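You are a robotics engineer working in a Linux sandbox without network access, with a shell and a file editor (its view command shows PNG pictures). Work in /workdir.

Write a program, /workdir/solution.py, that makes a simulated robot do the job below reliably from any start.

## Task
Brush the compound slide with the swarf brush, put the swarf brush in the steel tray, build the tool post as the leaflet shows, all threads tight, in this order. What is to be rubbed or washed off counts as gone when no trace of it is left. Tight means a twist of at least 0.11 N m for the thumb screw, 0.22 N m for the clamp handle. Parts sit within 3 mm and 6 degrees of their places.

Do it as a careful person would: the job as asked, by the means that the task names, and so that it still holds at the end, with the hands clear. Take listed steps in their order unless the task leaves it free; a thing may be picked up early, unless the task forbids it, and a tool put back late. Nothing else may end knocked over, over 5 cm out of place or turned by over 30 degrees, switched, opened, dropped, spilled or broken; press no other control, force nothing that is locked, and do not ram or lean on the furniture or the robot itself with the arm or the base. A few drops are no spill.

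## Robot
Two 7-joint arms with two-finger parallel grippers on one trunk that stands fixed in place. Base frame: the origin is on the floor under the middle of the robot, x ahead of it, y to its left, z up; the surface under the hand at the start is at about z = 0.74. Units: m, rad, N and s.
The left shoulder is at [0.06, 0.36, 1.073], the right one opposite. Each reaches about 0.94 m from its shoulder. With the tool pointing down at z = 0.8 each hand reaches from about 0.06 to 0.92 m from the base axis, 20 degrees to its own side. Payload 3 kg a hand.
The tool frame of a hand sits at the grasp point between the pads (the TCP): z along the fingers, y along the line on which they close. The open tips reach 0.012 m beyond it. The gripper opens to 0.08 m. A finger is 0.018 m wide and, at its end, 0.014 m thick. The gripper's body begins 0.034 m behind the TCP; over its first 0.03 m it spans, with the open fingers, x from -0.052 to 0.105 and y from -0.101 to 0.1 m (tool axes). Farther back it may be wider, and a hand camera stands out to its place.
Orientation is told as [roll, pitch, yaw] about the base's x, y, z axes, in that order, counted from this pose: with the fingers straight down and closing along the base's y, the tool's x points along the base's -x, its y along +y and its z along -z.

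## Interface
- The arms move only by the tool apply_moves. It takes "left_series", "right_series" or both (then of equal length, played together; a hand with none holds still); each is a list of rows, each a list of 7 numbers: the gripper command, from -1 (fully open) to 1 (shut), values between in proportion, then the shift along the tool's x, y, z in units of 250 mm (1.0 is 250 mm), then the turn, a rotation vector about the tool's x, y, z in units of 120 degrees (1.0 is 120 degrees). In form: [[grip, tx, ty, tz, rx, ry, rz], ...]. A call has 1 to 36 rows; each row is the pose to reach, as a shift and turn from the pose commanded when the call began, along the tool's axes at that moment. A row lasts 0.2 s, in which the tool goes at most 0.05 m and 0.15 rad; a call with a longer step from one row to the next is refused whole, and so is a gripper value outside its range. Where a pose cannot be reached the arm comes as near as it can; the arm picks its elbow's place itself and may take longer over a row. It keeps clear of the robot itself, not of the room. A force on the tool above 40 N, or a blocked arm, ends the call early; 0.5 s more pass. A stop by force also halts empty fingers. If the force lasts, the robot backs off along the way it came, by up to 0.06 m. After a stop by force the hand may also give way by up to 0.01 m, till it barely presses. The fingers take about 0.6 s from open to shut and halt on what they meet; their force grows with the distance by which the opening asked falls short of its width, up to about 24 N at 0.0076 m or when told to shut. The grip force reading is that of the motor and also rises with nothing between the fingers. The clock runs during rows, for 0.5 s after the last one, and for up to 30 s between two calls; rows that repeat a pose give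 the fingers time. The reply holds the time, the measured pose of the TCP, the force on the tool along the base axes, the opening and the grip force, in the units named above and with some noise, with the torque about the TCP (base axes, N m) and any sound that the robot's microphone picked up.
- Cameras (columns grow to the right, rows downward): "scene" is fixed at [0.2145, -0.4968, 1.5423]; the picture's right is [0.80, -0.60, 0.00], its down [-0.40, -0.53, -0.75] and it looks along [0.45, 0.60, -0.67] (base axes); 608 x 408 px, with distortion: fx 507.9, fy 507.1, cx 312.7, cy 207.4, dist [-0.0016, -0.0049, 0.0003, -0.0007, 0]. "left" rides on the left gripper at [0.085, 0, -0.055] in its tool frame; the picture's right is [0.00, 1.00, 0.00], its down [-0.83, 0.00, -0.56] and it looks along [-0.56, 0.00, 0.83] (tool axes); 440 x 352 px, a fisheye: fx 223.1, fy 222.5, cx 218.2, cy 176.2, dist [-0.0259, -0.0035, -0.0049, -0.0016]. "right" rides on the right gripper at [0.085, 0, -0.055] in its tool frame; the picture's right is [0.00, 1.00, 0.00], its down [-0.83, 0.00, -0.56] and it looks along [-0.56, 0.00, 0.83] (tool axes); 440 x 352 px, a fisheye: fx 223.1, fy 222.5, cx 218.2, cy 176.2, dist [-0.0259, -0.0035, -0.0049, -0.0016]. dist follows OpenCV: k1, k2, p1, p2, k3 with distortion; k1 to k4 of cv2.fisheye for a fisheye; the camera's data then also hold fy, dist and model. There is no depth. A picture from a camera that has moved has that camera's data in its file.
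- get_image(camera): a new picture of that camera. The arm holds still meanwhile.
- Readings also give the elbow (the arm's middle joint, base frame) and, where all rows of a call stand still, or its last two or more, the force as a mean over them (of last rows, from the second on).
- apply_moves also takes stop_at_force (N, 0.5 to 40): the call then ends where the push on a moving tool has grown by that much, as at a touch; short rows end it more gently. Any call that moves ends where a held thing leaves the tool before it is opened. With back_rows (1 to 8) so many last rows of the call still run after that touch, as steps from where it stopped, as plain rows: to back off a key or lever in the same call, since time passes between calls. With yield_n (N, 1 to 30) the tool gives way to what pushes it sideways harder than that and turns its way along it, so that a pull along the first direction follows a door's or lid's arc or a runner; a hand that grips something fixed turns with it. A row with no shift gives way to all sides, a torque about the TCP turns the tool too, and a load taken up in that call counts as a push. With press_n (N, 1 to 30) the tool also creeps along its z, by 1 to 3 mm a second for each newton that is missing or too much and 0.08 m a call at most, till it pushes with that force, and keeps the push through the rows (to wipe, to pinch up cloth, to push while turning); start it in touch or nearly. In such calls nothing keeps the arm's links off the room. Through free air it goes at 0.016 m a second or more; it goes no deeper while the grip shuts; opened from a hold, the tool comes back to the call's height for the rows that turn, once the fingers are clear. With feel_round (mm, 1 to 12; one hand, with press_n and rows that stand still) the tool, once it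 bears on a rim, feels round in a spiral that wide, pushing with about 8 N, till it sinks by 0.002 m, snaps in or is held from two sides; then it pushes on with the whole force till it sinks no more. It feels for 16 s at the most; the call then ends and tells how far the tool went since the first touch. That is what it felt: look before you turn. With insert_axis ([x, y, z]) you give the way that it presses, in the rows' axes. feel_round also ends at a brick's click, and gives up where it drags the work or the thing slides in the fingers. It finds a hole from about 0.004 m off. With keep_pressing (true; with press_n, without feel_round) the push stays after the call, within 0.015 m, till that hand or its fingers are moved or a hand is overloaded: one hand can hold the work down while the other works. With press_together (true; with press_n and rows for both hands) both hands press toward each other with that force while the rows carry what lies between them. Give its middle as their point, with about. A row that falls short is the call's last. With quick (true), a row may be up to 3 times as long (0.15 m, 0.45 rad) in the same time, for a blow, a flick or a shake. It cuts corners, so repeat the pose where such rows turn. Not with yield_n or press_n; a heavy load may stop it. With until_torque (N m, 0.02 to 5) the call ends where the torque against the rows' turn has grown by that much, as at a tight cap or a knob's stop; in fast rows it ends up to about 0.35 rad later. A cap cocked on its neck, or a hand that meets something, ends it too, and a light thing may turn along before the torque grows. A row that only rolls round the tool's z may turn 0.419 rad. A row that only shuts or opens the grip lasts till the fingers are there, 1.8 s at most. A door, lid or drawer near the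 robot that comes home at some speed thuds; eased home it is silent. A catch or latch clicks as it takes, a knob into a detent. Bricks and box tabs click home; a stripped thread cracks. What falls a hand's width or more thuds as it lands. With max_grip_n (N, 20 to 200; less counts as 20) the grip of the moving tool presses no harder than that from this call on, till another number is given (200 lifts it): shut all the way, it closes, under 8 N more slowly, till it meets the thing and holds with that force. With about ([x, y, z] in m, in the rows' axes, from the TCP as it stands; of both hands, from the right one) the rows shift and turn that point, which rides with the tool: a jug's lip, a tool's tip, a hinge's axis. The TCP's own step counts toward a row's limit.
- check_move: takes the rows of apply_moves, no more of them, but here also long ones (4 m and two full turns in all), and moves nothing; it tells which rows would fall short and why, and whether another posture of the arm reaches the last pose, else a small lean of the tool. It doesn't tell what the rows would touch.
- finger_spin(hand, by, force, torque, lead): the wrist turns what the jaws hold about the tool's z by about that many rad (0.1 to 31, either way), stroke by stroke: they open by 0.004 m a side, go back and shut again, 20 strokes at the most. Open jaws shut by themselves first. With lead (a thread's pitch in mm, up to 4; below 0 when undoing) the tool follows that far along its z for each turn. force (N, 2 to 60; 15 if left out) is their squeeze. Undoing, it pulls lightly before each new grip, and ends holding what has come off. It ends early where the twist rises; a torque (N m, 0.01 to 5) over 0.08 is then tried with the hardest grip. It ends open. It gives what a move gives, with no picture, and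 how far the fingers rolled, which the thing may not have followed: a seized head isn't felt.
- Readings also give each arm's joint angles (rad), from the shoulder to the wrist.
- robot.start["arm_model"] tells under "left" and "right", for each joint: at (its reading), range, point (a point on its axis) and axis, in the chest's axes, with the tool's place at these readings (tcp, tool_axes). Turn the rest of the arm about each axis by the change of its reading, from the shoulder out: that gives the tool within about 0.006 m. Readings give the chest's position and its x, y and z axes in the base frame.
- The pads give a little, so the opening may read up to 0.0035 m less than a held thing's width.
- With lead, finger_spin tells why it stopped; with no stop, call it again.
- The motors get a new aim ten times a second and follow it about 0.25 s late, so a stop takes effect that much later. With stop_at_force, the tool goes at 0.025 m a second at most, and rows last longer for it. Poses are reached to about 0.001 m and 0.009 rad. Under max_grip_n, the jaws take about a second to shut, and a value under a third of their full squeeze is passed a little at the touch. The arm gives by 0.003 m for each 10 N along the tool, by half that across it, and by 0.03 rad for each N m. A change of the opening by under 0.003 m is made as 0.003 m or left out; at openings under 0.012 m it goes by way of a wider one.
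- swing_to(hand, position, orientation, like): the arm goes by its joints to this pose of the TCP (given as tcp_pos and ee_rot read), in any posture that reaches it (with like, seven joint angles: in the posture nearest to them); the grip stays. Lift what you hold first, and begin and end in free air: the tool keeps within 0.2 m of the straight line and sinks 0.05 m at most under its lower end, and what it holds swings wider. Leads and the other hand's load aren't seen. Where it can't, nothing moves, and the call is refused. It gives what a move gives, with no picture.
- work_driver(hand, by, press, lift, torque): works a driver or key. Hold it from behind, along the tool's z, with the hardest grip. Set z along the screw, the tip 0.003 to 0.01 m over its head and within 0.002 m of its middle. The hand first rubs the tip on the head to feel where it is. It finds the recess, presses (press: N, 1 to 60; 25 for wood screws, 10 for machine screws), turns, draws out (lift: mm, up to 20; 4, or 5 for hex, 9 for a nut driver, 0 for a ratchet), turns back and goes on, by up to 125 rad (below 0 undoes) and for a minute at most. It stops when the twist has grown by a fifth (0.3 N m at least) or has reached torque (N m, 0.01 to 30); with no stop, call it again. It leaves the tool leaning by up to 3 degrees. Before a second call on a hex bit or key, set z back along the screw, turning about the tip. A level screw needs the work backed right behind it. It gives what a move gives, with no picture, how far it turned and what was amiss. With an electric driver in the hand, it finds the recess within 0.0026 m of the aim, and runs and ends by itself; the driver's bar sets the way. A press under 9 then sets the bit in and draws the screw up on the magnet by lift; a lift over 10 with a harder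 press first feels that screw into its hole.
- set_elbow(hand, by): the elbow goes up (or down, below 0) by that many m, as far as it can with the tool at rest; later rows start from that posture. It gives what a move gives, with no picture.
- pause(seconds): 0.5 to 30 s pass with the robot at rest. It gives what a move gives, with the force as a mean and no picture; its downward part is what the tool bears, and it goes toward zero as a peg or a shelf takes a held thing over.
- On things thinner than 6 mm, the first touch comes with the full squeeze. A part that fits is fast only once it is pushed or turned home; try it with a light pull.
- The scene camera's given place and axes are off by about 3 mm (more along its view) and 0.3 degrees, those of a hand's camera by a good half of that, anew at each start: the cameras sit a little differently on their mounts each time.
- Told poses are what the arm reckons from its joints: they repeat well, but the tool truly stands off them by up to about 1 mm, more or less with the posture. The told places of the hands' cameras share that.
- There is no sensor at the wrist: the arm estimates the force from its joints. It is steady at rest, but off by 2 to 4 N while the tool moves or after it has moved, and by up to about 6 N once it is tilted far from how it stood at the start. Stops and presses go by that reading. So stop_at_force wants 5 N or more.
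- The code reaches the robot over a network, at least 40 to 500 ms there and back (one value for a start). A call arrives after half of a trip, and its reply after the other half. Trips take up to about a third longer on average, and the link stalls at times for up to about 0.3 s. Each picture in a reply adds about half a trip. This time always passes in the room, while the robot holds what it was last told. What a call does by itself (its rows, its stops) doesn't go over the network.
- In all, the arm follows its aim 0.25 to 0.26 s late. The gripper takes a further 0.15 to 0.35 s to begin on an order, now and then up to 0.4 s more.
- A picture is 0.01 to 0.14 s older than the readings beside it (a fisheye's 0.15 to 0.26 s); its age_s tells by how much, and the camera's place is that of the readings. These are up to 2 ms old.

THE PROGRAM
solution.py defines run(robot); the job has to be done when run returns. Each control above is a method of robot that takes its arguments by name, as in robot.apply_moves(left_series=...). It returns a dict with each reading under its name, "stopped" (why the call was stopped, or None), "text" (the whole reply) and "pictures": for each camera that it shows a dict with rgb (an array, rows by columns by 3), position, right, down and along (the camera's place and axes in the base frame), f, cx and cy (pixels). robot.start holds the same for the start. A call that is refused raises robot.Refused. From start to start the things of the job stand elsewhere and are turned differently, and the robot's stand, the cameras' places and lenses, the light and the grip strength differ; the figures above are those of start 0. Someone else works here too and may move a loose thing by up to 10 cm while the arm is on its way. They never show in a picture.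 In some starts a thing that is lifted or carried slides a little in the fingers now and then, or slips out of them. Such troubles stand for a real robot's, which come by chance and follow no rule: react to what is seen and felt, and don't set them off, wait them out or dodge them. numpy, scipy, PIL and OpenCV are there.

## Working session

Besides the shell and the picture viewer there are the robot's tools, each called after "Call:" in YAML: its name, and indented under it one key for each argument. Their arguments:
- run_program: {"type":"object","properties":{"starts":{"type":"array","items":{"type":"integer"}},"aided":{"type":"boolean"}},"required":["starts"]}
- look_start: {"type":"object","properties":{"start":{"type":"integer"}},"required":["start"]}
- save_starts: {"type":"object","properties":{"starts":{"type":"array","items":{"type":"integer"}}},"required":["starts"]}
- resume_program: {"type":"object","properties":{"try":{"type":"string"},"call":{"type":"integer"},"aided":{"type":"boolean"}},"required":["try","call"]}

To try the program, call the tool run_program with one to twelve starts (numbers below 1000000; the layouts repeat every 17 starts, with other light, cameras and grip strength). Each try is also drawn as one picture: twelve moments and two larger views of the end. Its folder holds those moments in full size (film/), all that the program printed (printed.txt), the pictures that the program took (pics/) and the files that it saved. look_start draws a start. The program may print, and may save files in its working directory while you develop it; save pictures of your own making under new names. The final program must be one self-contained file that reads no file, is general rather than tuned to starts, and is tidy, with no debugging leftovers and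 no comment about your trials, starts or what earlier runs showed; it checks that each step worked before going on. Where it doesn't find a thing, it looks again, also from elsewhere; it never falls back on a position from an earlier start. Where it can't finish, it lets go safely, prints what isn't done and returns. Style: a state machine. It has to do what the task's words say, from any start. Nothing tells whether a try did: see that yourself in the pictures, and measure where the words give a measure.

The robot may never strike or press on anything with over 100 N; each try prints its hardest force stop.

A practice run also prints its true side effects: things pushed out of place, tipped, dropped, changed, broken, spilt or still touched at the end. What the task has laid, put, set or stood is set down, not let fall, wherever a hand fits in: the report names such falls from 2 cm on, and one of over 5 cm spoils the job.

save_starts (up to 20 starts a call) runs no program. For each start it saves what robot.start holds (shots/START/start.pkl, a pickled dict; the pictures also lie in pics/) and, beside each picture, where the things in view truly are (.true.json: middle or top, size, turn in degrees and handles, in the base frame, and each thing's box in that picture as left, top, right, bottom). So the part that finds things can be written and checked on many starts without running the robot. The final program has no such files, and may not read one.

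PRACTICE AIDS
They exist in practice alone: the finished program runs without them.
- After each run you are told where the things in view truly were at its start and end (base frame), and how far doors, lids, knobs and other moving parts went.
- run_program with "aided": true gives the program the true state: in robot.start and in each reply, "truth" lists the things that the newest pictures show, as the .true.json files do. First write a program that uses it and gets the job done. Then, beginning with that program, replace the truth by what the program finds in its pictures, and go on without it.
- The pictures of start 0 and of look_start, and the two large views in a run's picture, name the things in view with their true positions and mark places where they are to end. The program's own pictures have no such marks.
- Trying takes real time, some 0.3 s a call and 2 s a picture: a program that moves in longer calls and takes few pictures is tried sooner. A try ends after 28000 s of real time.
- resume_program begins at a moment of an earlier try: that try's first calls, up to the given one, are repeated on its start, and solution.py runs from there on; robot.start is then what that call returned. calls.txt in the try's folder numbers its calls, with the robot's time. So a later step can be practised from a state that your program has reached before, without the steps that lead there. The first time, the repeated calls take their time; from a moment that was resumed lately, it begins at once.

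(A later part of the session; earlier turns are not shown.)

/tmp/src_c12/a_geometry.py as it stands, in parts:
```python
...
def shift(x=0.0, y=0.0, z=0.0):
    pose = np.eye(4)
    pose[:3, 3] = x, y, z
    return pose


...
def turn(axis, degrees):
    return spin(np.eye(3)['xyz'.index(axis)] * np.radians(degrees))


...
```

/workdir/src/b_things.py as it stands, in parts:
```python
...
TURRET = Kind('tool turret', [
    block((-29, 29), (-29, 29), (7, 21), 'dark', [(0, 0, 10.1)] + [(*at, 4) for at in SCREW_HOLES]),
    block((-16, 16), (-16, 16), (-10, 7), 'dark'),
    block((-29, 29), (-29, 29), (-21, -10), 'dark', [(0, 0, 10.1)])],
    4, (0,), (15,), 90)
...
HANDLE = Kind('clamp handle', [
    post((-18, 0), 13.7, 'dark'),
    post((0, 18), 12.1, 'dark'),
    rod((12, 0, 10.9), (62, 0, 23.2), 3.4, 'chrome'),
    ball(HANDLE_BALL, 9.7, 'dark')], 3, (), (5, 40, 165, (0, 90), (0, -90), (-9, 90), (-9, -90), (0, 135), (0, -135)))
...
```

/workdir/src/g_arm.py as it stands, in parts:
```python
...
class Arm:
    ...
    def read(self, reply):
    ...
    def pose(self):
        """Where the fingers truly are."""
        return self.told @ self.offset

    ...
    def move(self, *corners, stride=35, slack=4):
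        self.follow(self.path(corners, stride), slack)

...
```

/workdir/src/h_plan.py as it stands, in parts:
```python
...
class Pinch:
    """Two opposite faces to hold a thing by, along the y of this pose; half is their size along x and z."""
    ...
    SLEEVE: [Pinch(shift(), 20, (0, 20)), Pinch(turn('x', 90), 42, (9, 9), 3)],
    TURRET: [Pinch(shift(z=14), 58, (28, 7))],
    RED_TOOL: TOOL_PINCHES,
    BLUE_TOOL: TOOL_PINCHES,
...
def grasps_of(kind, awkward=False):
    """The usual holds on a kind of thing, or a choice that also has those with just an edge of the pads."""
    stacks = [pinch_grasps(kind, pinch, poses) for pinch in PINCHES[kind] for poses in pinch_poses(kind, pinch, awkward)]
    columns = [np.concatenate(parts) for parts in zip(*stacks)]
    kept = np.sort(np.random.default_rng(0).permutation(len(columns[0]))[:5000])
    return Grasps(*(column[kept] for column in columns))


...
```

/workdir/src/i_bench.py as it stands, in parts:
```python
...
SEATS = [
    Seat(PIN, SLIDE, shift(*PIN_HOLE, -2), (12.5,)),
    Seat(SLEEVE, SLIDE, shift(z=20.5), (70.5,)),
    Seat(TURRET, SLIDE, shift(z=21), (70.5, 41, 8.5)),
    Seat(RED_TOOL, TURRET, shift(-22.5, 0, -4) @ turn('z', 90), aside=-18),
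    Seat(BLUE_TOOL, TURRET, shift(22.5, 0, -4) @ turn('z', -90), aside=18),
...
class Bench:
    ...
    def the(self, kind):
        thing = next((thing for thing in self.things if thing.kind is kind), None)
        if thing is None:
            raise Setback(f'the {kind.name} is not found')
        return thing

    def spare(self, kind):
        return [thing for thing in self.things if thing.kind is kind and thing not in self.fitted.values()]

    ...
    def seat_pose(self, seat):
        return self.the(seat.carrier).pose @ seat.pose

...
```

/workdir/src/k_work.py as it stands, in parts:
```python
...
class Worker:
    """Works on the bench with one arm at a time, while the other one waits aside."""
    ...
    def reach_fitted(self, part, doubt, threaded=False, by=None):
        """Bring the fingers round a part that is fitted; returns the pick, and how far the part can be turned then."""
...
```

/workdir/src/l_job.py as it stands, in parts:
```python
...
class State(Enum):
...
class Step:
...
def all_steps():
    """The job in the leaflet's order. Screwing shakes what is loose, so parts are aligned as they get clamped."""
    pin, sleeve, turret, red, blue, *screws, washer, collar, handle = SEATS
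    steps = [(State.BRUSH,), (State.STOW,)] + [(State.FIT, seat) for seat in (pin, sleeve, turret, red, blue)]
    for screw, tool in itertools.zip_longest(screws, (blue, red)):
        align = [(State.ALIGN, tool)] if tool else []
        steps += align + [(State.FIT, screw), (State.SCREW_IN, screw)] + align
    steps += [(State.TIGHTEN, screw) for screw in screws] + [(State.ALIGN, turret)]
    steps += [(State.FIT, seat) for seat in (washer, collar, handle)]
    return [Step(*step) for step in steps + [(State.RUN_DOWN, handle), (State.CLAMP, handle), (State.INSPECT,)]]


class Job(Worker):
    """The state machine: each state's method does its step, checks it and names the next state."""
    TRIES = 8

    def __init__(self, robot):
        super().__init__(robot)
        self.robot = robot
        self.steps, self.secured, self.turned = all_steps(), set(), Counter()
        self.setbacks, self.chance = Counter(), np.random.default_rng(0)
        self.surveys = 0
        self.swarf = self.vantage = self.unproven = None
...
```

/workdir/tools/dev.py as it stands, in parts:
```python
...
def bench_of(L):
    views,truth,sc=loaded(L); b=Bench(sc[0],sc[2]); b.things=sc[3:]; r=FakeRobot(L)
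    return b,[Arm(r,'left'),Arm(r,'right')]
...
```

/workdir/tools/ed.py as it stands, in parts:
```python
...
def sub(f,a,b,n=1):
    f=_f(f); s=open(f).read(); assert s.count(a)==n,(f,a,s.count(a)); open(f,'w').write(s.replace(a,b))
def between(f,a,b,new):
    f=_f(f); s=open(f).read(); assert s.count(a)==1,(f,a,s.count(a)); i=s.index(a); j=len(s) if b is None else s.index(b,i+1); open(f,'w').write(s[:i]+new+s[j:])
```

```bash
cd /workdir; cat src/j*; cat tools/post.py tools/walk.py; cat tools/build.py; ls runs | tail -30; df -h /workdir | tail -1
```

```text
# ---------------------------------------------------------------- keeping the bench up to date from pictures

TOOL_PLAY = (3, 3, 1, 0.01, 0.02, 0.05)
SEAT_PLAY = {RED_TOOL: TOOL_PLAY, BLUE_TOOL: TOOL_PLAY, TURRET: (1, 1, 2, 0.02, 0.02, 0.05),
             HANDLE: (0.5, 0.5, 2, 0.02, 0.02, 0.15)}


def find_bench(views):
    """The board and the leaflet, roughly, from pictures taken high above the table."""
    face = block((-140, 140), (-360, 285), (-15, 0), 'board')
    poses = spread_over(range(600, 900, 14), range(-350, 350, 14), 755, range(-16, 17, 4))
    pose, contrast = best_rectangle(views, (1, 1, -2), face, poses)
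    board = Thing(BOARD, pose)
    outlined = fit({board: LEVEL, **{view.lens: MOUNT for view in views}}, views, [], (10, 6, 3))
    trace('board', board.place, heading(board.pose), contrast, outlined)
    if contrast < 8:
        raise Setback('the board is not found')
    poses = board.pose @ spread_over(range(150, 300, 12), range(-300, 300, 12), -15, range(-20, 21, 4))
    leaflet = Thing(LEAFLET, best_rectangle(views, (0, 0, 1), LEAFLET.shapes[0], poses)[0])
    fit({leaflet: LEVEL * 2}, views, [board], (10, 6, 3))
    return Bench(board, leaflet)


def calibrate(bench, views, arms):
    """Find how the cameras sit on their mounts, from what is known to lie level, and the fingers before them."""
    slack = {thing: LEVEL for thing in [bench.board, bench.leaflet] + bench.spare(SLIDE)}
    fit({**slack, **{arm.lens: MOUNT * 1.5 for arm in arms}}, views, bench.scene(), (5, 3, 2) if bench.things else (8, 5, 3, 2))
    for arm in arms:
        offsets = []
        for view in (view for view in views if view.lens is arm.lens):
            told = view.hand.pose @ inv(arm.offset)
            pads, hand = Thing(PADS, told), view.hand
            view.hand = Thing(Kind('hand', HOUSING), told)
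            fit({pads: pivoting(pads, told, (1, 1.5, 0.7, 0.001, 0.001, 0.001))}, [view], [])
            view.hand = hand
            offsets.append(point_in(inv(told), pads.place))
        arm.pads = np.median(offsets, 0)
        trace('calibration', arm.side, step_between(np.eye(4), arm.lens.pose) * np.repeat([1, 57.3], 3), 'pads', arm.pads, np.std(offsets, 0))


def confirm(bench, thing, views):
    """Fit a thing anew near where it was; tell whether the views still show it there."""
    whole, others = bench.whole(thing), bench.group(thing)
    scene = bench.scene(*others)
    for view in views:
        view.expect(scene)
    if support(whole.kind, whole.pose[None], views)[1][0] < 0.01 * norm(whole.kind.skin[1]).sum():
        return True
    if thing in bench.fitted.values():
        offers = [Thing(whole.kind, whole.pose @ turn('z', angle)) for angle in (0, -4, 4)]
        merits = [fit({offer: LEVEL * (0.12, 0.12, 1, 1, 1, 0.15)}, views, scene) for offer in offers]
        outlined, whole = max(merits), offers[np.argmax(merits)]
    elif thing.kind in (SLIDE, TRAY):
        outlined = fit({whole: LEVEL * (0.3, 0.3, 1, 1, 1, 0.1)}, views, scene)
    else:
        outlined = refine(whole, views, scene, bench.terrain(*others), (8, 5, 3, 2))[0]
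    share = coloured(whole, views)[1]
    trace('confirm', thing.kind.name, outlined, share, step_between(thing.pose, whole.pose) * np.repeat([1, 57.3], 3))
    seen('confirm', views, [whole], scene)
    if outlined + 0.3 * max(share, -0.6) < (0.55 if len(views) > 1 else 0.45) or outlined < 0.35:
        return False
    bench.move(thing, whole.pose)
    return True


def find_nearby(bench, thing, views):
    """Search for a thing round where it was thought to be; tell whether it is found."""
    found = search([thing.kind], views, bench.scene(thing))
    trace('refound', [other.place for other in found])
    if not found or norm(found[0].place - thing.place) > 125:
        return False
    thing.pose = found[0].pose
    return True


def track(bench, thing, views):
    """Follow a thing. If it is gone it is forgotten, unless it carries parts: then they are searched for as a whole."""
    if confirm(bench, thing, nearest_views(views, thing.place + 8 * UP, 4)):
        return
    if thing.kind is SLIDE or len(bench.group(thing)) > 1:
        for whole in search([bench.whole(thing).kind], views, bench.scene(*bench.group(thing))):
            bench.move(thing, whole.pose)
    else:
        bench.things.remove(thing)


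def find_things(bench, views, arms):
    """Keep what the views bear out, and search them for all that is missing."""
    for thing in [thing for thing in bench.things if thing not in bench.fitted.values()]:
        track(bench, thing, views)
    searches = [(tier, False, bench.mirages) for tier in TIERS] + [(sum(TIERS, []), True, bench.mirages)]
    searches += [(sum(TIERS, []), any_look, ()) for any_look in (False, True) if bench.mirages]
    for tier, any_look, shunned in searches:
        missing = list((Counter(tier) - Counter(thing.kind for thing in bench.things)).elements())
        if missing:
            bench.things += search(missing, views, bench.scene(), any_look, shunned)
        if SLIDE in missing and not bench.fitted:
            calibrate(bench, views, arms)
    trace('found', len(bench.things), 'missing', [kind.name for kind in Counter(sum(TIERS, [])) - Counter(thing.kind for thing in bench.things)])


def check_hold(bench, arm, view):
    """Find how the load lies between the pads: as it was grasped, unless the view speaks clearly for a slip."""
    load, pads, scene = arm.load, arm.pose @ shift(z=4), bench.scene(arm.load)
    grasped = Thing(load.kind, arm.pose @ arm.grasped)
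    view.expect(scene)

    def in_sight(thing):
        return len(find_edges(view, thing, scene + [thing], 2).points)

    def tried(pose, spreads, reaches):
        thing = Thing(load.kind, pose)
        outlined = fit({thing: pivoting(thing, pads, spreads)}, [view], scene, reaches)
        slip = step_between(pads, thing.pose @ inv(grasped.pose) @ pads)
        merit = (outlined - 0.35 + 0.3 * coloured(thing, [view])[1]) * min(in_sight(thing) / (in_sight(grasped) + 1), 1)
        return merit - 0.012 * norm(slip[:3]) - 0.25 * norm(slip[3:]), thing.pose

    slides = [pads @ shift(x, 0, z) @ turn('y', angle) @ inv(pads) @ grasped.pose
              for x in (-10, -5, 0, 5, 10) for z in (-4, 0, 4, 8) for angle in range(-42, 43, 6)]
    gained, shown = support(load.kind, np.array(slides), [view], 3)
    starts = [grasped.pose, load.pose] + [slides[i] for i in np.argsort(-gained / (shown + shown.mean() + 1e-6))[:3]]
    kept = tried(grasped.pose, (0.3, 0.3, 0.3, 0.005, 0.005, 0.005), (3, 2))
    slid = max((tried(pose, (2, 0.3, 2, 0.01, 0.12, 0.01), (8, 5, 3, 2)) for pose in starts), key=lambda offer: offer[0])
    moved = norm(apply(slid[1] - grasped.pose, load.kind.skin[0])).max()
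    if max(kept[0], slid[0]) > 0.15 and in_sight(load) > 7:
        load.pose = (slid if slid[0] > kept[0] + 0.15 and moved > 2.7 else kept)[1]
    trace('hold', load.kind.name, 'points', in_sight(grasped), 'kept', kept[0], 'slid', slid[0], step_between(np.eye(4), inv(pads) @ slid[1] @ inv(grasped.pose) @ pads)[[0, 2, 4]] * (1, 1, 57.3), 'SLID' if load.pose is slid[1] else '', 'opening', arm.opening)
    seen('hold', [view], [load], scene)
    arm.hold = inv(arm.pose) @ load.pose


def misfit(bench, part, seated, views):
    """Fit a part that should sit at one of these poses; tell how far off it is, where 1 is just allowed."""
    scene, whole = bench.scene(*bench.group(part)), bench.whole(part)
    for view in views:
        view.expect(scene)
    spreads = SEAT_PLAY.get(part.kind, (0.5, 0.5, 2, 0.02, 0.02, 0.05))

    def tried(pose, start):
        found = Thing(whole.kind, pose @ start)
        outlined = fit({found: pivoting(found, pose, spreads)}, views, scene, (8, 5, 3, 2))
        return outlined + 0.3 * coloured(found, views)[1], outlined, found, pose

    starts = [turn('z', angle) for angle in ((0, -4, 4) if part.kind in SEAT_PLAY else (0,))]
    if part.kind in TOOLS:
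        strays = spread_over(range(-28, 29, 4), range(-8, 9, 2), 0, range(-15, 16, 3))
        starts.append(strays[np.argmax(support(part.kind, seated[0] @ strays, views, 3)[0])])
    offers = itertools.starmap(tried, itertools.product(seated, starts))
    _, outlined, found, pose = max(offers, key=lambda offer: offer[0])
    off = step_between(pose, found.pose)
    trace('seat', part.kind.name, outlined, coloured(found, views)[1], off * np.repeat([1, 57.3], 3))
    seen('seat', views, [found], scene)
    if outlined < 0.35:
        return np.inf
    bench.move(part, nudged(pose, off * (1, 1, 0, 0, 0, 1)))
    return max(norm(off[:3]) / 3, np.degrees(norm(off[3:5] if part.kind is HANDLE else off[3:])) / 6)


def swarf_grain(slide, view):
    """The fine light and dark pattern on the part of the slide where the swarf lies, zero where it is hidden."""
    xs, ys = np.mgrid[-46:46:0.7, -40:40:0.7]
    points = apply(slide.pose, SWARF + np.dstack([xs, ys, 0 * xs]))
    pixels = view.project(points)
    shown = sample(view.depth, pixels) > norm(points - view.eye) - 5
    inside = ndimage.binary_erosion(shown, iterations=4) & (np.abs(xs) < 36) & (np.abs(ys) < 30.5)
    light = np.log(sample(view.rgb, pixels).mean(2) + 10) * inside
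    fine, coarse = (ndimage.gaussian_filter(light, width) / (ndimage.gaussian_filter(1.0 * inside, width) + 1e-6)
                    for width in (0.8, 2.4))
    swarfed(light, (fine - coarse) * inside)
    return (fine - coarse) * inside


def swarf_left(first, now):
    """The share of its first pattern that is left in the worst quarter of the swarf; what is hidden counts as left."""
    both = (first != 0) & (now != 0)
    quarters = [(xs, ys) for xs in (slice(66), slice(66, None)) for ys in (slice(57), slice(57, None))]
    shares = [(first * now)[part].sum() / (first * first * both)[part].sum() if both[part].sum() > 300 else 1.0
              for part in quarters if np.count_nonzero(first[part]) > 600]
    trace('swarf left', np.array(shares), [int(both[part].sum()) for part in quarters])
    return max(shares, default=1.0)
"""post.py run first_call : turret and tool poses, measured in the pictures of a run without logs"""
exec(open('/workdir/tools/dev.py').read())
TRACE=False
run=sys.argv[1]; fs=sorted(glob.glob(f'/workdir/runs/{run}/pics/*.png'),key=lambda f:int(os.path.basename(f).split('_')[0])); fs=[f for f in fs if 'scene' not in f]
side=lambda f:f.split('_')[-1][:-4]
calls=[0,0]+[(int(l.split()[0])) for l in open(f'/workdir/runs/{run}/calls.txt') if 'get_image' in l]
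times={int(l.split()[0]):l.split()[1] for l in open(f'/workdir/runs/{run}/calls.txt') if l[0].isdigit()}
lenses={side(f):Lens(loadpic(f)) for f in fs[:2]}
V=lambda f,o=80:mkview(loadpic(f),lenses[side(f)],o)
b=find_bench([V(f) for f in fs[:2]]); vs=[V(f) for f in fs[2:14]]
fit({b.board:LEVEL,b.leaflet:LEVEL,**{l:MOUNT*1.5 for l in lenses.values()}},vs,b.scene(),(8,5,3,2))
b.things+=search([SLIDE],vs,b.scene()); s=b.the(SLIDE)
fit({b.board:LEVEL,s:LEVEL,**{l:MOUNT*1.5 for l in lenses.values()}},vs,b.scene(),(5,3,2))
for seat in SEATS[2:5]: t=Thing(seat.kind,b.seat_pose(seat)); b.things.append(t); b.fitted[seat]=t
T,R,B=b.things[1:]; last=0
for f,c in zip(fs,calls):
    if c<int(sys.argv[2]): continue
    v=V(f,40); d=norm(v.hand.place-T.place)
    if d>170: continue
    best=None
    for a in (0,-5,5):
        w=b.whole(T); w.pose=b.seat_pose(SEATS[2])@turn('z',a); o=fit({w:LEVEL*(0.12,0.12,1,1,1,0.15)},[v],b.scene(T,R,B))
        if best is None or o>best[0]: best=(o,w.pose)
    b.move(T,best[1]); o=fit({T:LEVEL*(0.12,0.12,1,1,1,0.15)},[v],b.scene(T),(3,2)); out=''
    for seat,t in zip(SEATS[3:5],(R,B)):
        t.pose=b.seat_pose(seat); ot=fit({t:pivoting(t,t.pose,(3,2,.2,.003,.003,.06))},[v],b.scene(t),(8,5,3,2)); off=step_between(np.eye(4),inv(b.seat_pose(seat))@t.pose); out+=f' | {ot:.1f} {off[0]:.1f} {off[1]:.1f} {np.degrees(off[5]):.1f}'
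    print(c,times[c],side(f)[0],(v.hand.place-T.place).round().astype(int),f'{o:.2f} yaw {heading(inv(s.pose)@T.pose):.1f}',out)
"""walk.py run... : true poses of the tools in the turret's frame, whenever they change"""
import sys, pickle, re, numpy as np
for run in sys.argv[1:]:
    states = [(int(m[1]), m[2]) for m in re.finditer(r'\[(\d+) \S+ ==== (.*?) real', open(f'/workdir/runs/{run}/log.txt').read())]
    f = open(f'/workdir/runs/{run}/views.pkl', 'rb'); last = None; print('==', run); rows = {}
    while True:
        try: v = pickle.load(f)
        except EOFError: break
        T = {x['name']: x for x in v['truth'] or []}
        if not all(k in T for k in ('tool turret', 'red turning tool', 'blue turning tool')) or T['blue turning tool']['centre'][2] != 0.798: continue
        t = T['tool turret']; out = []
        ref = T.get('compound slide', {'yaw': np.nan})['yaw']
        b = T['blue turning tool']; a0 = b['yaw'] + (t['yaw'] - b['yaw'] + 45) % 90 - 45; a = np.radians(a0 + 90)
        for k in ('red turning tool', 'blue turning tool'):
            d = (np.array(T[k]['centre']) - t['centre'])[:2] * 1000
            out += [abs(d @ (np.cos(a), np.sin(a))) - 3, abs(d @ (-np.sin(a), np.cos(a))) - 22.5, (T[k]['yaw'] - t['yaw'] + 45) % 90 - 45]
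        s = [s for s in states if s[0] < v['n']][-1]
        rows[s] = f"red along {out[0]:.1f} out {out[1]:.1f} yaw {out[2]:.0f} | blue {out[3]:.1f} {out[4]:.1f} {out[5]:.0f} | turret {(t['yaw'] - ref + 45) % 90 - 45:.0f}"
    for s, r in rows.items(): print(s[0], s[1][:22].ljust(22), r)
"""build.py [final | <run folder> <call>]"""
import sys,glob,re
src=''.join(open(f).read() for f in sorted(glob.glob('/workdir/src/[a-y]_*.py')))
if sys.argv[1:2]==['final']:
    src=re.sub(r'(?m)^ *(trace|seen|offered|enter|swarfed)\(.*\n','',src)
else:
    res=f"'/workdir/runs/{sys.argv[1]}/state{int(sys.argv[2]):04d}.pkl'" if len(sys.argv)>2 and sys.argv[1]!='-' else 'None'
    src+=open('/workdir/tools/hooks.py').read()+f'RESUME={res}\n'+(open(sys.argv[3]).read() if len(sys.argv)>3 else '')
compile(src,'solution.py','exec'); open('/workdir/solution.py','w').write(src); print(len(src.split('\n')),'lines')
033_start57
033_start65
034_start37
034_start39
034_start57
034_start65
035_start65
036_start43
036_start44
036_start65
036_start74
037_start43
037_start50
037_start51
037_start52
037_start53
037_start54
037_start55
037_start56
038_start56
039_start56
040_start56
041_start58
041_start59
041_start60
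041_start61
041_start62
041_start63
041_start64
041_start66
/dev/vda        252G   17G   65G  21% /
```

```bash
cd /workdir; for r in 037_start50 037_start51 037_start53; do echo == $r; grep -n "==== FIT clamp\|==== fit the clamp\|pick clamp\|grip clamp\|plan stroke" runs/$r/log.txt | tail -22 | cut -c1-200; done; cat tools/hooks.py; cat tools/x_tight.py
```

```text
== 037_start50
537:[680 1788s] plan stroke left 0.38 tilt 0.01 run 0 opening 67.2 [-0.   0.  22.5] 180.0
591:[765 1982s] ==== FIT clamp handle real 3123s
592:[765 1982s] pick clamp handle right cost 3.41 at pick 0.27 flaw 0.07 arrival 2.97 tilt 23.48 grasp [-4.5   0.   12.04] [ 0.5   0.   -0.87] 28.0 41.1
595:[773 2014s] pick clamp handle right cost 3.24 at pick 0.19 flaw 0.07 arrival 2.97 tilt 19.86 grasp [-4.5   0.   12.04] [ 0.5   0.   -0.87] 28.0 41.1
597:[778 2025s] grip clamp handle 26.9 for 28.0 [ 0.5 -1.7  0.7]
610:[789 2050s] plan stroke left 2.92 tilt 0.0 run 180 opening 41.1 [-0.    0.   -2.25] 180.0
612:[795 2073s] grip clamp handle 27.6 [-1.   1.4  0.1]
619:[801 2084s] plan stroke left 0.92 tilt 0.01 run 180 opening 41.1 [-0.    0.    3.25] 0.0
621:[807 2103s] grip clamp handle 27.6 [ 0.   0.7 -0.2]
628:[813 2113s] plan stroke left 0.92 tilt 0.01 run 180 opening 41.1 [-0.    0.   -2.25] 180.0
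630:[819 2132s] grip clamp handle 27.6 [-1.6  2.3 -1.8]
639:[827 2147s] plan stroke left 0.92 tilt 0.02 run 180 opening 41.1 [-0.    0.    3.25] 0.0
641:[833 2166s] grip clamp handle 27.6 [-1.3  1.9 -1.6]
648:[839 2176s] plan stroke left 0.92 tilt 0.03 run 180 opening 41.1 [-0.    0.   -2.25] 180.0
650:[845 2196s] grip clamp handle 27.6 [-1.6  3.3 -2.8]
657:[851 2206s] plan stroke left 0.92 tilt 0.03 run 180 opening 41.1 [-0.    0.    3.25] 0.0
659:[857 2225s] grip clamp handle 27.6 [ 0.1  2.4 -0.1]
666:[863 2235s] plan stroke left 0.92 tilt 0.05 run 180 opening 41.1 [-0.    0.   -0.75] 180.0
668:[869 2255s] grip clamp handle 27.6 [-0.2  1.9 -0.9]
675:[875 2265s] plan stroke left 0.92 tilt 0.05 run 180 opening 41.1 [-0.    0.    3.25] 0.0
677:[881 2284s] grip clamp handle 27.6 [-0.6  2.7 -0.9]
686:[886 2293s] plan stroke left 1.49 tilt 12.0 run 180 opening 39.1 [69.38  0.   28.93] 180.0
== 037_start51
523:[664 1679s] plan stroke left 0.38 tilt 0.05 run 0 opening 67.2 [-0.   0.  22.5] 180.0
570:[727 1814s] ==== FIT clamp handle real 3110s
571:[727 1814s] pick clamp handle right cost 3.48 at pick 0.34 flaw 0.07 arrival 2.96 tilt 26.34 grasp [-4.5   0.   12.04] [ 0.5   0.   -0.87] 28.0 41.1
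574:[735 1845s] pick clamp handle right cost 3.23 at pick 0.19 flaw 0.07 arrival 2.96 tilt 19.74 grasp [-4.5   0.   12.04] [ 0.5   0.   -0.87] 28.0 41.1
576:[740 1855s] grip clamp handle 26.9 for 28.0 [-2.   1.3 -0.7]
589:[751 1879s] plan stroke left 2.92 tilt 0.07 run 180 opening 41.1 [-0.    0.   -2.25] 180.0
592:[757 1901s] grip clamp handle 27.7 [ 1.1 -1.6  0. ]
600:[763 1911s] plan stroke left 0.92 tilt 0.07 run 180 opening 41.1 [-0.    0.    3.25] 0.0
602:[769 1930s] grip clamp handle 27.6 [-0.7  0.4 -0.4]
609:[775 1941s] plan stroke left 0.92 tilt 0.06 run 180 opening 41.1 [-0.    0.   -2.25] 180.0
611:[781 1960s] grip clamp handle 27.7 [ 1.5  0.5 -1.4]
618:[787 1970s] plan stroke left 0.92 tilt 0.06 run 180 opening 41.1 [-0.    0.    3.25] 0.0
620:[793 1990s] grip clamp handle 27.6 [ 0.7  0.1 -0.1]
629:[801 2004s] plan stroke left 0.92 tilt 0.09 run 180 opening 41.1 [-0.    0.   -2.25] 180.0
631:[807 2023s] grip clamp handle 27.7 [ 1.2  0.3 -0.2]
638:[813 2034s] plan stroke left 0.92 tilt 0.09 run 180 opening 41.1 [-0.    0.    3.25] 0.0
640:[819 2053s] grip clamp handle 27.6 [0.8 2.2 0. ]
647:[825 2063s] plan stroke left 0.92 tilt 0.11 run 180 opening 41.1 [-0.    0.   -0.75] 180.0
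649:[831 2082s] grip clamp handle 27.7 [ 0.6  0.5 -0.8]
656:[837 2093s] plan stroke left 0.92 tilt 0.12 run 180 opening 41.1 [-0.    0.    3.25] 0.0
658:[843 2112s] grip clamp handle 27.6 [ 0.5  0.6 -0.4]
667:[848 2120s] plan stroke left 1.49 tilt 12.11 run 180 opening 39.1 [69.38  0.   28.93] 180.0
== 037_start53
568:[706 1814s] plan stroke left 0.38 tilt 0.02 run 0 opening 67.2 [-0.   0.  22.5] 180.0
610:[767 1954s] ==== FIT clamp handle real 3248s
611:[767 1954s] pick clamp handle right cost 2.48 at pick 0.05 flaw 0.06 arrival 2.32 tilt 9.72 grasp [-3.59  0.   14.12] [ 0.34  0.   -0.94] 28.0 41.1
614:[776 1989s] pick clamp handle right cost 2.43 at pick 0.05 flaw 0.06 arrival 2.32 tilt 10.0 grasp [-3.59  0.   14.12] [ 0.34  0.   -0.94] 28.0 41.1
616:[781 2000s] grip clamp handle 26.3 for 28.0 [ 0.2 -0.6  2.7]
629:[792 2026s] plan stroke left 2.93 tilt 0.04 run 180 opening 41.1 [-0.    0.   -5.25] 180.0
631:[798 2049s] grip clamp handle 27.9 [-0.3  0.  -0.8]
640:[806 2065s] plan stroke left 0.94 tilt 0.03 run 180 opening 41.1 [-0.    0.   -5.25] 0.0
642:[812 2085s] grip clamp handle 27.9 [ 0.7 -1.7 -0.5]
649:[818 2096s] plan stroke left 0.92 tilt 0.03 run 180 opening 41.1 [-0.    0.   -2.25] 180.0
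651:[824 2116s] grip clamp handle 27.7 [-0.8 -1.3  1. ]
658:[830 2127s] plan stroke left 0.96 tilt 0.04 run 180 opening 41.1 [-0.    0.   11.75] 0.0
660:[836 2147s] grip clamp handle 26.9 [-1.8 -3.2  0.5]
667:[842 2158s] plan stroke left 0.99 tilt 0.05 run 180 opening 41.1 [-0.    0.   11.75] 180.0
669:[848 2178s] grip clamp handle 26.9 [ 0.2 -1.3  1.4]
676:[854 2189s] plan stroke left 0.98 tilt 0.06 run 180 opening 41.1 [-0.    0.   11.75] 0.0
678:[860 2209s] grip clamp handle 26.9 [-1.9 -3.   0.9]
685:[866 2220s] plan stroke left 1.0 tilt 0.06 run 180 opening 41.1 [-0.    0.   11.75] 180.0
687:[872 2239s] grip clamp handle 26.9 [ 0.3 -0.3  1. ]
694:[878 2250s] plan stroke left 1.0 tilt 0.06 run 180 opening 41.1 [-0.    0.   11.75] 0.0
696:[884 2270s] grip clamp handle 26.9 [-1.3 -0.8  0.8]
705:[889 2279s] plan stroke left 1.62 tilt 19.94 run 180 opening 39.1 [68.97  0.   28.82] 180.0


# ================= development hooks (not part of the final program)
import pickle, time, os, sys, traceback
np.set_printoptions(precision=2, suppress=True, linewidth=200)
_log = open('log.txt', 'w'); _D = dict(n=0, t=0.0, truth=[], seen=0, t0=time.time())
def trace(*a):
    print(f"[{_D['n']} {_D['t']:.0f}s]", *[np.round(x, 2) if isinstance(x, (np.ndarray, float)) else x for x in a], file=_log, flush=True)
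def offered(*a): pass
_SW = []
def swarfed(light, band):
    _SW.append(np.vstack([np.exp(light) * 1.5, 128 + band * 900]).clip(0, 255).astype(np.uint8)); cv2.imwrite('sw.png', np.hstack(_SW))
def notes(text): return ' | '.join(l for l in text.split('\n') if not l.startswith(('left_', 'right_', 'chest', 'time')) and 'joints allow' not in l)[:300]
_NAMES = {'steel tray': 'tray', 'blue turning tool': 'blue tool', 'red turning tool': 'red tool'}
_MID = {'thumb screw': (0, 0, -15), 'compound slide': (-60, 0, 22.3), 'tray': (0, 0, 9), 'swarf brush': (-30, 0, 0), 'blue tool': (3, 0, 0), 'red tool': (3, 0, 0), 'clamp handle': (33, 0, 9)}
def _true(t):
    c = point_in(t.pose, _MID.get(t.kind.name, (0, 0, 0))); best = None
    for x in _D['truth']:
        if _NAMES.get(x['name'], x['name']) == t.kind.name and 'centre' in x:
            e = c - np.array(x['centre']) * 1000
            if best is None or norm(e) < norm(best[0]): best = (e, x)
    return '' if best is None else f"err {best[0].round(1)} tilt {angle_between(t.pose[:3, 2], UP):.0f}/{best[1].get('tilt')} yaw {heading(t.pose):.0f}/{best[1].get('yaw')} z {best[1]['centre'][2]} {best[1].get('now', '')}"
def truth_of(arm, t): return ''
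def seen(tag, views, things, scene):
    ims = []
    for v in views[:4]:
        c = v.project(things[0].place); half = int(np.clip(things[0].kind.radius * 1.3 * 223 / norm(v.eye - things[0].place), 40, 130)); s = 160 / half
        M = np.array([[s, 0, -(c[0] - half) * s], [0, s, -(c[1] - half) * s]])
        im = cv2.warpAffine(v.rgb.astype(np.uint8), M, (320, 320), flags=cv2.INTER_CUBIC)
        for t in things:
            for u in v.project(find_edges(v, t, scene + things, 2).points) @ M[:, :2].T + M[:, 2]: cv2.circle(im, (int(u[0] * 8), int(u[1] * 8)), 6, (0, 255, 255), -1, cv2.LINE_AA, 3)
        ims.append(im)
    cv2.imwrite(f"v{_D['n']:04d}_{tag}_{things[0].kind.name.split()[-1]}_{_D['seen']}.png", np.hstack(ims)[:, :, ::-1]); _D['seen'] += 1
    if _D['truth']: trace('     truth', things[0].kind.name, _true(things[0]))
_view = Arm.view; _meta = open('views.pkl', 'wb')
def _logged_view(arm, picture=None):
    v = _view(arm, picture)
    pickle.dump(dict(n=_D['n'], side=arm.side, told=v.told, rgb=cv2.imencode('.png', v.rgb.round().astype(np.uint8))[1], hand=arm.pose, opening=arm.opening, hold=arm.hold, load=arm.load and arm.load.kind.name, lens=arm.lens.pose, truth=_D['truth']), _meta); _meta.flush()
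    return v
Arm.view = _logged_view
class _Spy:
    def __init__(s, robot): s.robot, s.start, s.Refused = robot, robot.start, robot.Refused
    def __getattr__(s, name):
        def call(**k):
            r = getattr(s.robot, name)(**k); _D['n'] += 1; _D['t'] = r.get('time', _D['t']) or _D['t']
            if name == 'get_image' and r.get('truth'): _D['truth'] = r['truth']['things'] if isinstance(r['truth'], dict) else r['truth']
            if name != 'get_image' and (any(w in r['text'] for w in ('out of reach', 'other arm', 'sound', 'heard', 'microphone')) or r['stopped'] and 'stop_at_force' not in k and 'feel_round' not in k): trace('   !!', r['stopped'], notes(r['text']))
            return r
        return call
_SHARED = {f'k{k.name}': k for k in globals().copy().values() if isinstance(k, Kind)} | {f's{i}': s for i, s in enumerate(SEATS)}
class _P(pickle.Pickler):
    def persistent_id(s, o):
        if isinstance(o, _Spy): return 'robot'
        return next((n for n, x in _SHARED.items() if x is o), None) if isinstance(o, (Kind, Seat)) else None
    def reducer_override(s, o):
        if isinstance(o, type) and o.__name__ in globals() and globals()[o.__name__] is o and o.__module__ == __name__: return eval, (f'__import__("builtins")._G["{o.__name__}"]',)
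        return NotImplemented
import builtins; builtins._G = globals()
def enter(job, state):
    trace('====', state.name, (job.step.seat.kind.name if job.step and job.step.seat else ''), f"real {time.time() - _D['t0']:.0f}s")
    with open(f"state{_D['n']:04d}.pkl", 'wb') as f: _P(f).dump((job.__dict__, state.name))
def run(robot):
    spy = _Spy(robot)
    try:
        if RESUME:
            u = pickle.Unpickler(open(RESUME, 'rb')); u.persistent_load = lambda n: spy if n == 'robot' else _SHARED[n]
            job = Job.__new__(Job); d, name = u.load(); job.__dict__.update(d); _D['n'] = int(RESUME[-8:-4]); vars(job.bench).setdefault('mirages', [])
            Job.orient = lambda self: State[name]; globals().get('experiment', Job.run)(job)
        else: Job(spy).run()
    except Exception:
        trace(traceback.format_exc()); raise
    trace('END', f"real {time.time() - _D['t0']:.0f}s")
def _ty(t):
    import re
    m = re.search(r'yaw \S+/(\S+)', _true(t)); return float(m[1]) if m and m[1] != 'None' else np.nan
_Y0 = {}
def _wrap(name):
    old = getattr(Job, name)
    def new(self):
        seat = self.step.seat; nxt = old(self)
        if seat.twist and _D['truth']:
            s, t = self.bench.fitted[seat], self.bench.the(seat.carrier); i = SEATS.index(seat) - 5; rel = _ty(s) - _ty(t)
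            if name == 'fit': _Y0[i] = rel + 360 * self.turned[seat]
            trace('REL', i, name, 'past', (_Y0.get(i, np.nan) - rel + 180) % 360 - 180, 'carrier', _ty(t))
        return nxt
    setattr(Job, name, new)
for _n in ('fit', 'screw_in', 'tighten', 'run_down', 'clamp'): _wrap(_n)
```

```bash
cd /workdir; cat tools/dev.py; cat tools/plan.py; cat tools/ed.py; cat tools/at.py
```

```text
import sys,glob,pickle,json,time,os
exec(''.join(open(f).read() for f in sorted(glob.glob('/workdir/src/[a-y]_*.py'))))
np.set_printoptions(precision=2,suppress=True,linewidth=170)
def grid(ims,n):
    ims=list(ims); h=max(i.shape[0] for i in ims); w=max(i.shape[1] for i in ims)
    ims=[np.pad(i,((0,h-i.shape[0]),(0,w-i.shape[1]),(0,0))) for i in ims]
    while len(ims)%n: ims.append(ims[0]*0)
    return np.vstack([np.hstack(ims[i:i+n]) for i in range(0,len(ims),n)])
def save(im,name='a'): cv2.imwrite(f'/workdir/view/{name}.png',np.ascontiguousarray(np.clip(im,0,255).astype(np.uint8)[:,:,::-1]))
CAM=np.eye(4); CAM[:3,3]=85,0,-55; _a=np.radians(34.2); CAM[:3,:3]=np.array([[0,1,0],[-np.cos(_a),0,-np.sin(_a)],[-np.sin(_a),0,np.cos(_a)]]).T
def mkview(p,lens,opening=80):
    v=View(p,lens,None); v.hand=Thing(hand_kind(opening),v.told@inv(CAM)); v.raw=p['rgb']; return v
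def loadpic(f):
    p=json.load(open(f.replace('.png','.json'))); p['rgb']=cv2.imread(f)[:,:,::-1].copy(); return p
def survey(L):
    yc,d=pickle.load(open(f'/workdir/data/L{L}.pkl','rb'))
    lenses={s:Lens(p) for s,p,t in d[:2]}
    truth={}
    for s,p,t in d:
        for x in (t['things'] if isinstance(t,dict) else t):
            if 'centre' in x: truth[(x['name'],tuple(np.round(x['centre'],2)))]=x
    return yc*1000,lenses,[mkview(p,lenses[s]) for s,p,t in d],list(truth.values())
def overlay(v,things,scene=None,centre=None,half=40,scale=4,edges=False):
    scene=things if scene is None else scene
    if centre is None: x0,y0,w,h=0,0,440,352
    else:
        c=v.project(np.array(centre,float)); x0,y0=int(c[0])-half,int(c[1])-half; w=h=2*half
    M=np.array([[scale,0,-x0*scale+scale/2-.5],[0,scale,-y0*scale+scale/2-.5]],float)
    im=cv2.warpAffine(getattr(v,'raw',v.rgb).astype(np.uint8),M,(int(w*scale),int(h*scale)),flags=cv2.INTER_CUBIC)
    for t in things:
        if t is v.hand:
            P=np.concatenate([s.creases(2)[:,0] for s in t.shapes()])
        else: P=find_edges(v,t,scene,2).points
        for u in v.project(P)@M[:,:2].T+M[:,2]: cv2.circle(im,(int(u[0]*8),int(u[1]*8)),8 if scale>2 else 4,(0,255,255),-1,cv2.LINE_AA,3)
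    return im
from scipy.spatial import cKDTree
def shapefit(build,p,cases,reach=3,sigma=1.5,pose_slack=None):
    """one GN step on the dict of params p; cases = [(thing, views, scene)]; poses are marginalised"""
    names=list(p); K=build(p); Ks=[build({**p,n:p[n]+1e-3}) for n in names]
    H=np.eye(len(names))/sigma**2; b=np.zeros(len(names))
    for thing,views,scene in cases:
        thing.kind=K; A=[];E=[]
        for v in views:
            e=find_edges(v,thing,scene,reach)
            if not len(e.points): continue
            o=thing.outline(v.eye)[:,0]; idx=cKDTree(o).query(e.points)[1]; J=[]
            for k in Ks:
                o2=Thing(k,thing.pose).outline(v.eye)[:,0]
                J.append(np.sum((o2-o)[idx]*e.slopes,1)/1e-3 if len(o2)==len(o) else np.zeros(len(idx)))
            J=np.array(J).T; J[np.abs(J)>20]=0
            A.append(np.c_[J,e.slopes,np.cross(e.points-thing.place,e.slopes)]); E.append(e)
        if not A: continue
        A=np.concatenate(A); e=Edges(*(np.concatenate([getattr(x,n) for x in E]) for n in Edges.__annotations__))
        t,s=e.match(np.zeros(len(A)),reach*0.45); W=A.T*s/4; h=W@A; g=W@t; n=len(names)
        h[n:,n:]+=np.diag(1/(LEVEL if pose_slack is None else pose_slack)**2); S=h[:n,n:]@inv(h[n:,n:]); H+=h[:n,:n]-S@h[n:,:n]; b+=g[:n]-S@g[n:]
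    d=np.linalg.solve(H,b); return {n:p[n]+x for n,x in zip(names,d)},np.sqrt(np.diag(inv(H)))
def show(p): print({k:round(float(v),1) for k,v in p.items()})
def staged(L):
    yc,lenses,views,truth=survey(L)
    slide=Thing(SLIDE,shift(770,yc+20,781)@turn('z',90) if L!=6 else shift(834,yc+17,781)@turn('z',35))
    oth=[Thing(TRAY,shift(745,yc+322,755)),Thing(BRUSH,shift(660,yc+155,768)@turn('z',-90)),Thing(BLUE_TOOL,shift(780,yc+232,768)),Thing(RED_TOOL,shift(785,yc-200,768)@turn('z',180)),Thing(WASHER,shift(660,yc-258,764))]
    if L not in(7,11,13,15): oth.append(Thing(HANDLE,shift(767,yc-275,773)))
    board=Thing(BOARD,shift(745,yc,755))
    fit({board:LEVEL,slide:LEVEL,**{l:MOUNT*1.5 for l in lenses.values()}},views,oth,(8,5,3,2))
    return yc,lenses,views,truth,board,slide,oth
NAMES={'steel tray':'tray','blue turning tool':'blue tool','red turning tool':'red tool'}
MID={'thumb screw':(0,0,-15),'compound slide':(-60,0,22.3),'tray':(0,0,9),'swarf brush':(-30,0,0),'blue tool':(3,0,0),'red tool':(3,0,0),'clamp handle':(33,0,9)}
def compare(t,truth):
    c=point_in(t.pose,MID.get(t.kind.name,(0,0,0))); best=None
    for x in truth:
        if NAMES.get(x['name'],x['name'])==t.kind.name and 'centre' in x:
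            e=c-np.array(x['centre'])*1000
            if best is None or norm(e)<norm(best[0]): best=(e,angle_between(t.pose[:3,2],UP)-x['tilt'],x)
    return best

def overview(L):
    s=pickle.load(open(f'/workdir/shots/{L}/start.pkl','rb'))
    vs=[mkview(s['pictures'][k],Lens(s['pictures'][k])) for k in('left','right')]
    pose,c=best_rectangle(vs,(1,1,-2),block((-140,140),(-360,285),(-15,0),'board'),spread_over(range(600,900,14),range(-350,350,14),755,range(-16,17,4)))
    board=Thing(BOARD,pose); o=fit({board:LEVEL,**{v.lens:MOUNT for v in vs}},vs,[],(10,6,3))
    pose,c2=best_rectangle(vs,(0,0,1),LEAFLET.shapes[0],board.pose@spread_over(range(150,300,12),range(-300,300,12),-15,range(-20,21,4)))
    lf=Thing(LEAFLET,pose); o2=fit({lf:LEVEL*2},vs,[board],(10,6,3))
    return board,lf
KINDS={k.name:k for k in (TABLE,LEAFLET,BOARD,TRAY,SLIDE,BRUSH,PIN,SLEEVE,TURRET,RED_TOOL,BLUE_TOOL,SCREW,WASHER,COLLAR,HANDLE)}
def loaded(L):
    yc,lenses,views,truth=survey(L); ths,lp=pickle.load(open('/workdir/data/found.pkl','rb'))[L]
    for k in lp: lenses[k].pose=lp[k]
    return views,truth,[Thing(KINDS[n],p) for n,p in ths]
def near(views,c,n): 
    vs=[v for v in views if v.shows(np.array([c]),[])[0]]
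    return sorted(vs,key=lambda v:norm(v.eye-c))[:n]
def label(im,t):
    im=np.ascontiguousarray(im); cv2.putText(im,str(t),(2,14),0,0.45,(255,255,255),1); return im
def trace(*a): 
    if TRACE: print(*[np.round(x,2) if isinstance(x,(np.ndarray,float)) else x for x in a])
TRACE=True
class FakeRobot:
    def __init__(s,L): s.start=pickle.load(open(f'/workdir/shots/{L}/start.pkl','rb'))
def bench_of(L):
    views,truth,sc=loaded(L); b=Bench(sc[0],sc[2]); b.things=sc[3:]; r=FakeRobot(L)
    return b,[Arm(r,'left'),Arm(r,'right')]
def offered(*a): pass
def seen(*a): pass
def swarfed(*a): pass
def notes(t): return t
import builtins; builtins._G=globals()
_SHARED = {f'k{k.name}': k for k in globals().copy().values() if isinstance(k, Kind)} | {f's{i}': s for i, s in enumerate(SEATS)}
def state(run,n):
    u=pickle.Unpickler(open(f'/workdir/runs/{run}/state{n:04d}.pkl','rb')); u.persistent_load=lambda n: None if n=='robot' else _SHARED[n]
    job=Job.__new__(Job); d,name=u.load(); job.__dict__.update(d); return job
def pics(run,job,a,b):
    out=[]; f=open(f'/workdir/runs/{run}/views.pkl','rb')
    while f.peek(1):
        m=pickle.load(f)
        if a<=m['n']<=b:
            v=View.__new__(View); v.lens=job.arms[m['side']=='right'].lens; v.hand=Thing(hand_kind(m['opening']),m['hand']); v.told=m['told']; v.rgb=cv2.imdecode(m['rgb'],1).astype(np.float32); v.n=m['n']; v.colours=None; v.m=m; out.append(v)
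    return out
exec(open('/workdir/tools/dev.py').read())
TRACE=False
nod=lambda *s: np.zeros(s)
def one(L):
    b,arms=bench_of(L); out=[]; t0=time.time()
    def bring(th,goal,keep=False):
        s=th.kind.name.split()[-1 if th.kind not in(RED_TOOL,BLUE_TOOL) else 0][:3]+':'; p0=point_in(inv(b.board.pose),th.place).round().astype(int).tolist()
        try:
            for hop in range(4):
                T=b.terrain(th); R=Route(th.kind,goal,b.stops(th,T),T,arms,nod)
                p=R.pick(th); arm,G,hand,w=p.arm,inv(p.hold),p.hand,p.width; arm.load=th; arm.hold=inv(G); arm.width=w; arm.square=True
                c=appraise(hand[None],np.array([w]),T,[arm])[0][0,0]
                d=R.drop(arm); place,pose=d.place,d.local; th.pose=place.anchor.pose@pose; h2=th.pose@G; arm.load=None
                c2=appraise(h2[None],np.array([w]),T,[arm])[0][0,0]
                s+=f"{arm.side[0]}{angle_between(hand[:3,2],-UP):.0f}/{angle_between(h2[:3,2],-UP):.0f}"+(f"({c:.0f},{c2:.0f})" if max(c,c2)>3 else '')+('' if w==PINCHES[th.kind][0].width else f'w{w:.0f}')+('' if R.grasps is grasps_of(th.kind) else f'AWK{R.grasps.costs[np.argmin(np.abs(R.grasps.poses-G).sum((1,2)))]:.1f}')+(f'^{d.lift}' if d.lift else '')+('' if place is goal else '>S>' if place.catches else '>F>')
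                if place is goal: break
        except Setback as e: s+='FAIL'+str(e)[:8]+str(p0); th.pose=goal.anchor.pose@goal.poses[0]
        out.append(s)
    br=b.the(BRUSH); p=br.pose; bring(br,b.sweep(b.terrain(br))); br.pose=p; bring(br,b.tray_place())
    for seat in SEATS:
        th=b.spare(seat.kind)[0]; bring(th,b.goal(seat)); b.fitted[seat]=th
        if seat.kind is TURRET: th.pose=b.seat_pose(seat)
        if seat.twist:
            T=b.terrain(th); t=Table(Place(th,SPINS,threaded=True),grasps_of(th.kind),T,arms); c,i=cheapest((t.costs+grasps_of(th.kind).costs[:,None])[:,:,:(1 if seat.kind is HANDLE else 24)])
            out[-1]+=f'[{t.runs[i]*15}@{angle_between(t.hands[i[1:]][:3,2],-UP):.0f},{c:.0f}]'; th.pose=b.seat_pose(seat)
    print(f'L{L} {time.time()-t0:.0f}s',' '.join(out),flush=True)
from multiprocessing import Pool
cv2.setNumThreads(1)
t=time.time(); print({k.name:len(grasps_of(k).poses) for k in PINCHES},time.time()-t)
Pool(2).map(one,list(map(int,sys.argv[1].split(','))) if len(sys.argv)>1 else range(17),1)
import glob
def _f(f): return f if '/' in f else glob.glob(f'/workdir/src/{f}*')[0]
def sub(f,a,b,n=1):
    f=_f(f); s=open(f).read(); assert s.count(a)==n,(f,a,s.count(a)); open(f,'w').write(s.replace(a,b))
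def between(f,a,b,new):
    f=_f(f); s=open(f).read(); assert s.count(a)==1,(f,a,s.count(a)); i=s.index(a); j=len(s) if b is None else s.index(b,i+1); open(f,'w').write(s[:i]+new+s[j:])
"""at.py run call... : the pictures taken at these calls -> view/a.png (middle part, enlarged)"""
import sys,glob,os,cv2,numpy as np
run=sys.argv[1]; fs=sorted(glob.glob(f'/workdir/runs/{run}/pics/*.png'),key=lambda f:int(os.path.basename(f).split('_')[0])); fs=[f for f in fs if 'scene' not in f]
calls=[0,0]+[(int(l.split()[0])) for l in open(f'/workdir/runs/{run}/calls.txt') if 'get_image' in l]
if len(sys.argv)==2: print(*[f"{c}{f.split('_')[-1][0]}" for c,f in zip(calls,fs)]); sys.exit()
ims=[]
for c in map(int,sys.argv[2:]):
    im=cv2.resize(cv2.imread(fs[calls.index(c)])[96:256,138:298],(320,320),interpolation=cv2.INTER_CUBIC); cv2.putText(im,str(c),(2,14),0,0.5,(255,255,255),1); ims.append(im)
while len(ims)%4: ims.append(ims[0]*0)
cv2.imwrite('/workdir/view/a.png',np.vstack([np.hstack(ims[i:i+4]) for i in range(0,len(ims),4)]))
```

```bash
cd /workdir; rm -rf /tmp/src_c13; cp -r src /tmp/src_c13; export OMP_NUM_THREADS=1 OPENBLAS_NUM_THREADS=1
cat > /tmp/e1.py <<'EOF'
exec(open('/workdir/tools/ed.py').read())
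sub('h',"    TURRET: [Pinch(shift(z=14), 58, (28, 7))],\n","    TURRET: [Pinch(shift(x, 0, 14), 58, (28 - abs(x), 7), abs(x) / 2) for x in (0, 20, -20)],\n")
between('l',"    steps += [(State.TIGHTEN, screw) for screw in screws]","\n\nclass Job","""    steps += [(State.ALIGN, blue), (State.ALIGN, red)] + [(State.TIGHTEN, screw) for screw in screws]
    steps += [(State.ALIGN, turret)] + [(State.FIT, seat) for seat in (washer, collar, handle)]
    steps += [(State.RUN_DOWN, handle), (State.ALIGN, turret), (State.CLAMP, handle), (State.INSPECT,)]
    return [Step(*step) for step in steps]
""")
EOF
python3 /tmp/e1.py
cat > /tmp/t_rim.py <<'EOF'
exec(open('/workdir/tools/dev.py').read())
nod=lambda *s: np.zeros(s)
print(len(grasps_of(TURRET).poses), (grasps_of(TURRET).poses[:,2,2]<-0.78).sum())
def one(L):
    b,arms=bench_of(L)
    for seat in SEATS:
        th=b.spare(seat.kind)[0]; th.pose=b.seat_pose(seat); b.fitted[seat]=th
    w=Worker.__new__(Worker); w.arms=arms; w.out=[arms[0]]; w.bench=b; w.reach=lambda *a:None
    T,H=b.the(TURRET),b.the(HANDLE)
    b.move(T,T.pose@turn('z',-7))
    for a in range(0,360,30):
        H.pose=b.seat_pose(SEATS[-1])@turn('z',a)
        print(L,a,end=' ')
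        try: w.reach_fitted(T,nod)
        except Setback as e: print(e)
for L in (0,3,6): one(L)
EOF
python3 /tmp/t_rim.py
```

```text
790 462
0 0 no way is found to grip the tool turret
0 30 no way is found to grip the tool turret
0 60 no way is found to grip the tool turret
0 90 no way is found to grip the tool turret
0 120 no way is found to grip the tool turret
0 150 no way is found to grip the tool turret
0 180 no way is found to grip the tool turret
0 210 no way is found to grip the tool turret
0 240 no way is found to grip the tool turret
0 270 no way is found to grip the tool turret
0 300 no way is found to grip the tool turret
0 330 no way is found to grip the tool turret
3 0 no way is found to grip the tool turret
3 30 no way is found to grip the tool turret
3 60 no way is found to grip the tool turret
3 90 no way is found to grip the tool turret
3 120 no way is found to grip the tool turret
3 150 no way is found to grip the tool turret
3 180 no way is found to grip the tool turret
3 210 no way is found to grip the tool turret
3 240 no way is found to grip the tool turret
3 270 no way is found to grip the tool turret
3 300 no way is found to grip the tool turret
3 330 no way is found to grip the tool turret
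6 0 no way is found to grip the tool turret
6 30 no way is found to grip the tool turret
6 60 no way is found to grip the tool turret
6 90 no way is found to grip the tool turret
6 120 no way is found to grip the tool turret
6 150 no way is found to grip the tool turret
6 180 no way is found to grip the tool turret
6 210 no way is found to grip the tool turret
6 240 no way is found to grip the tool turret
6 270 no way is found to grip the tool turret
6 300 no way is found to grip the tool turret
6 330 no way is found to grip the tool turret
```

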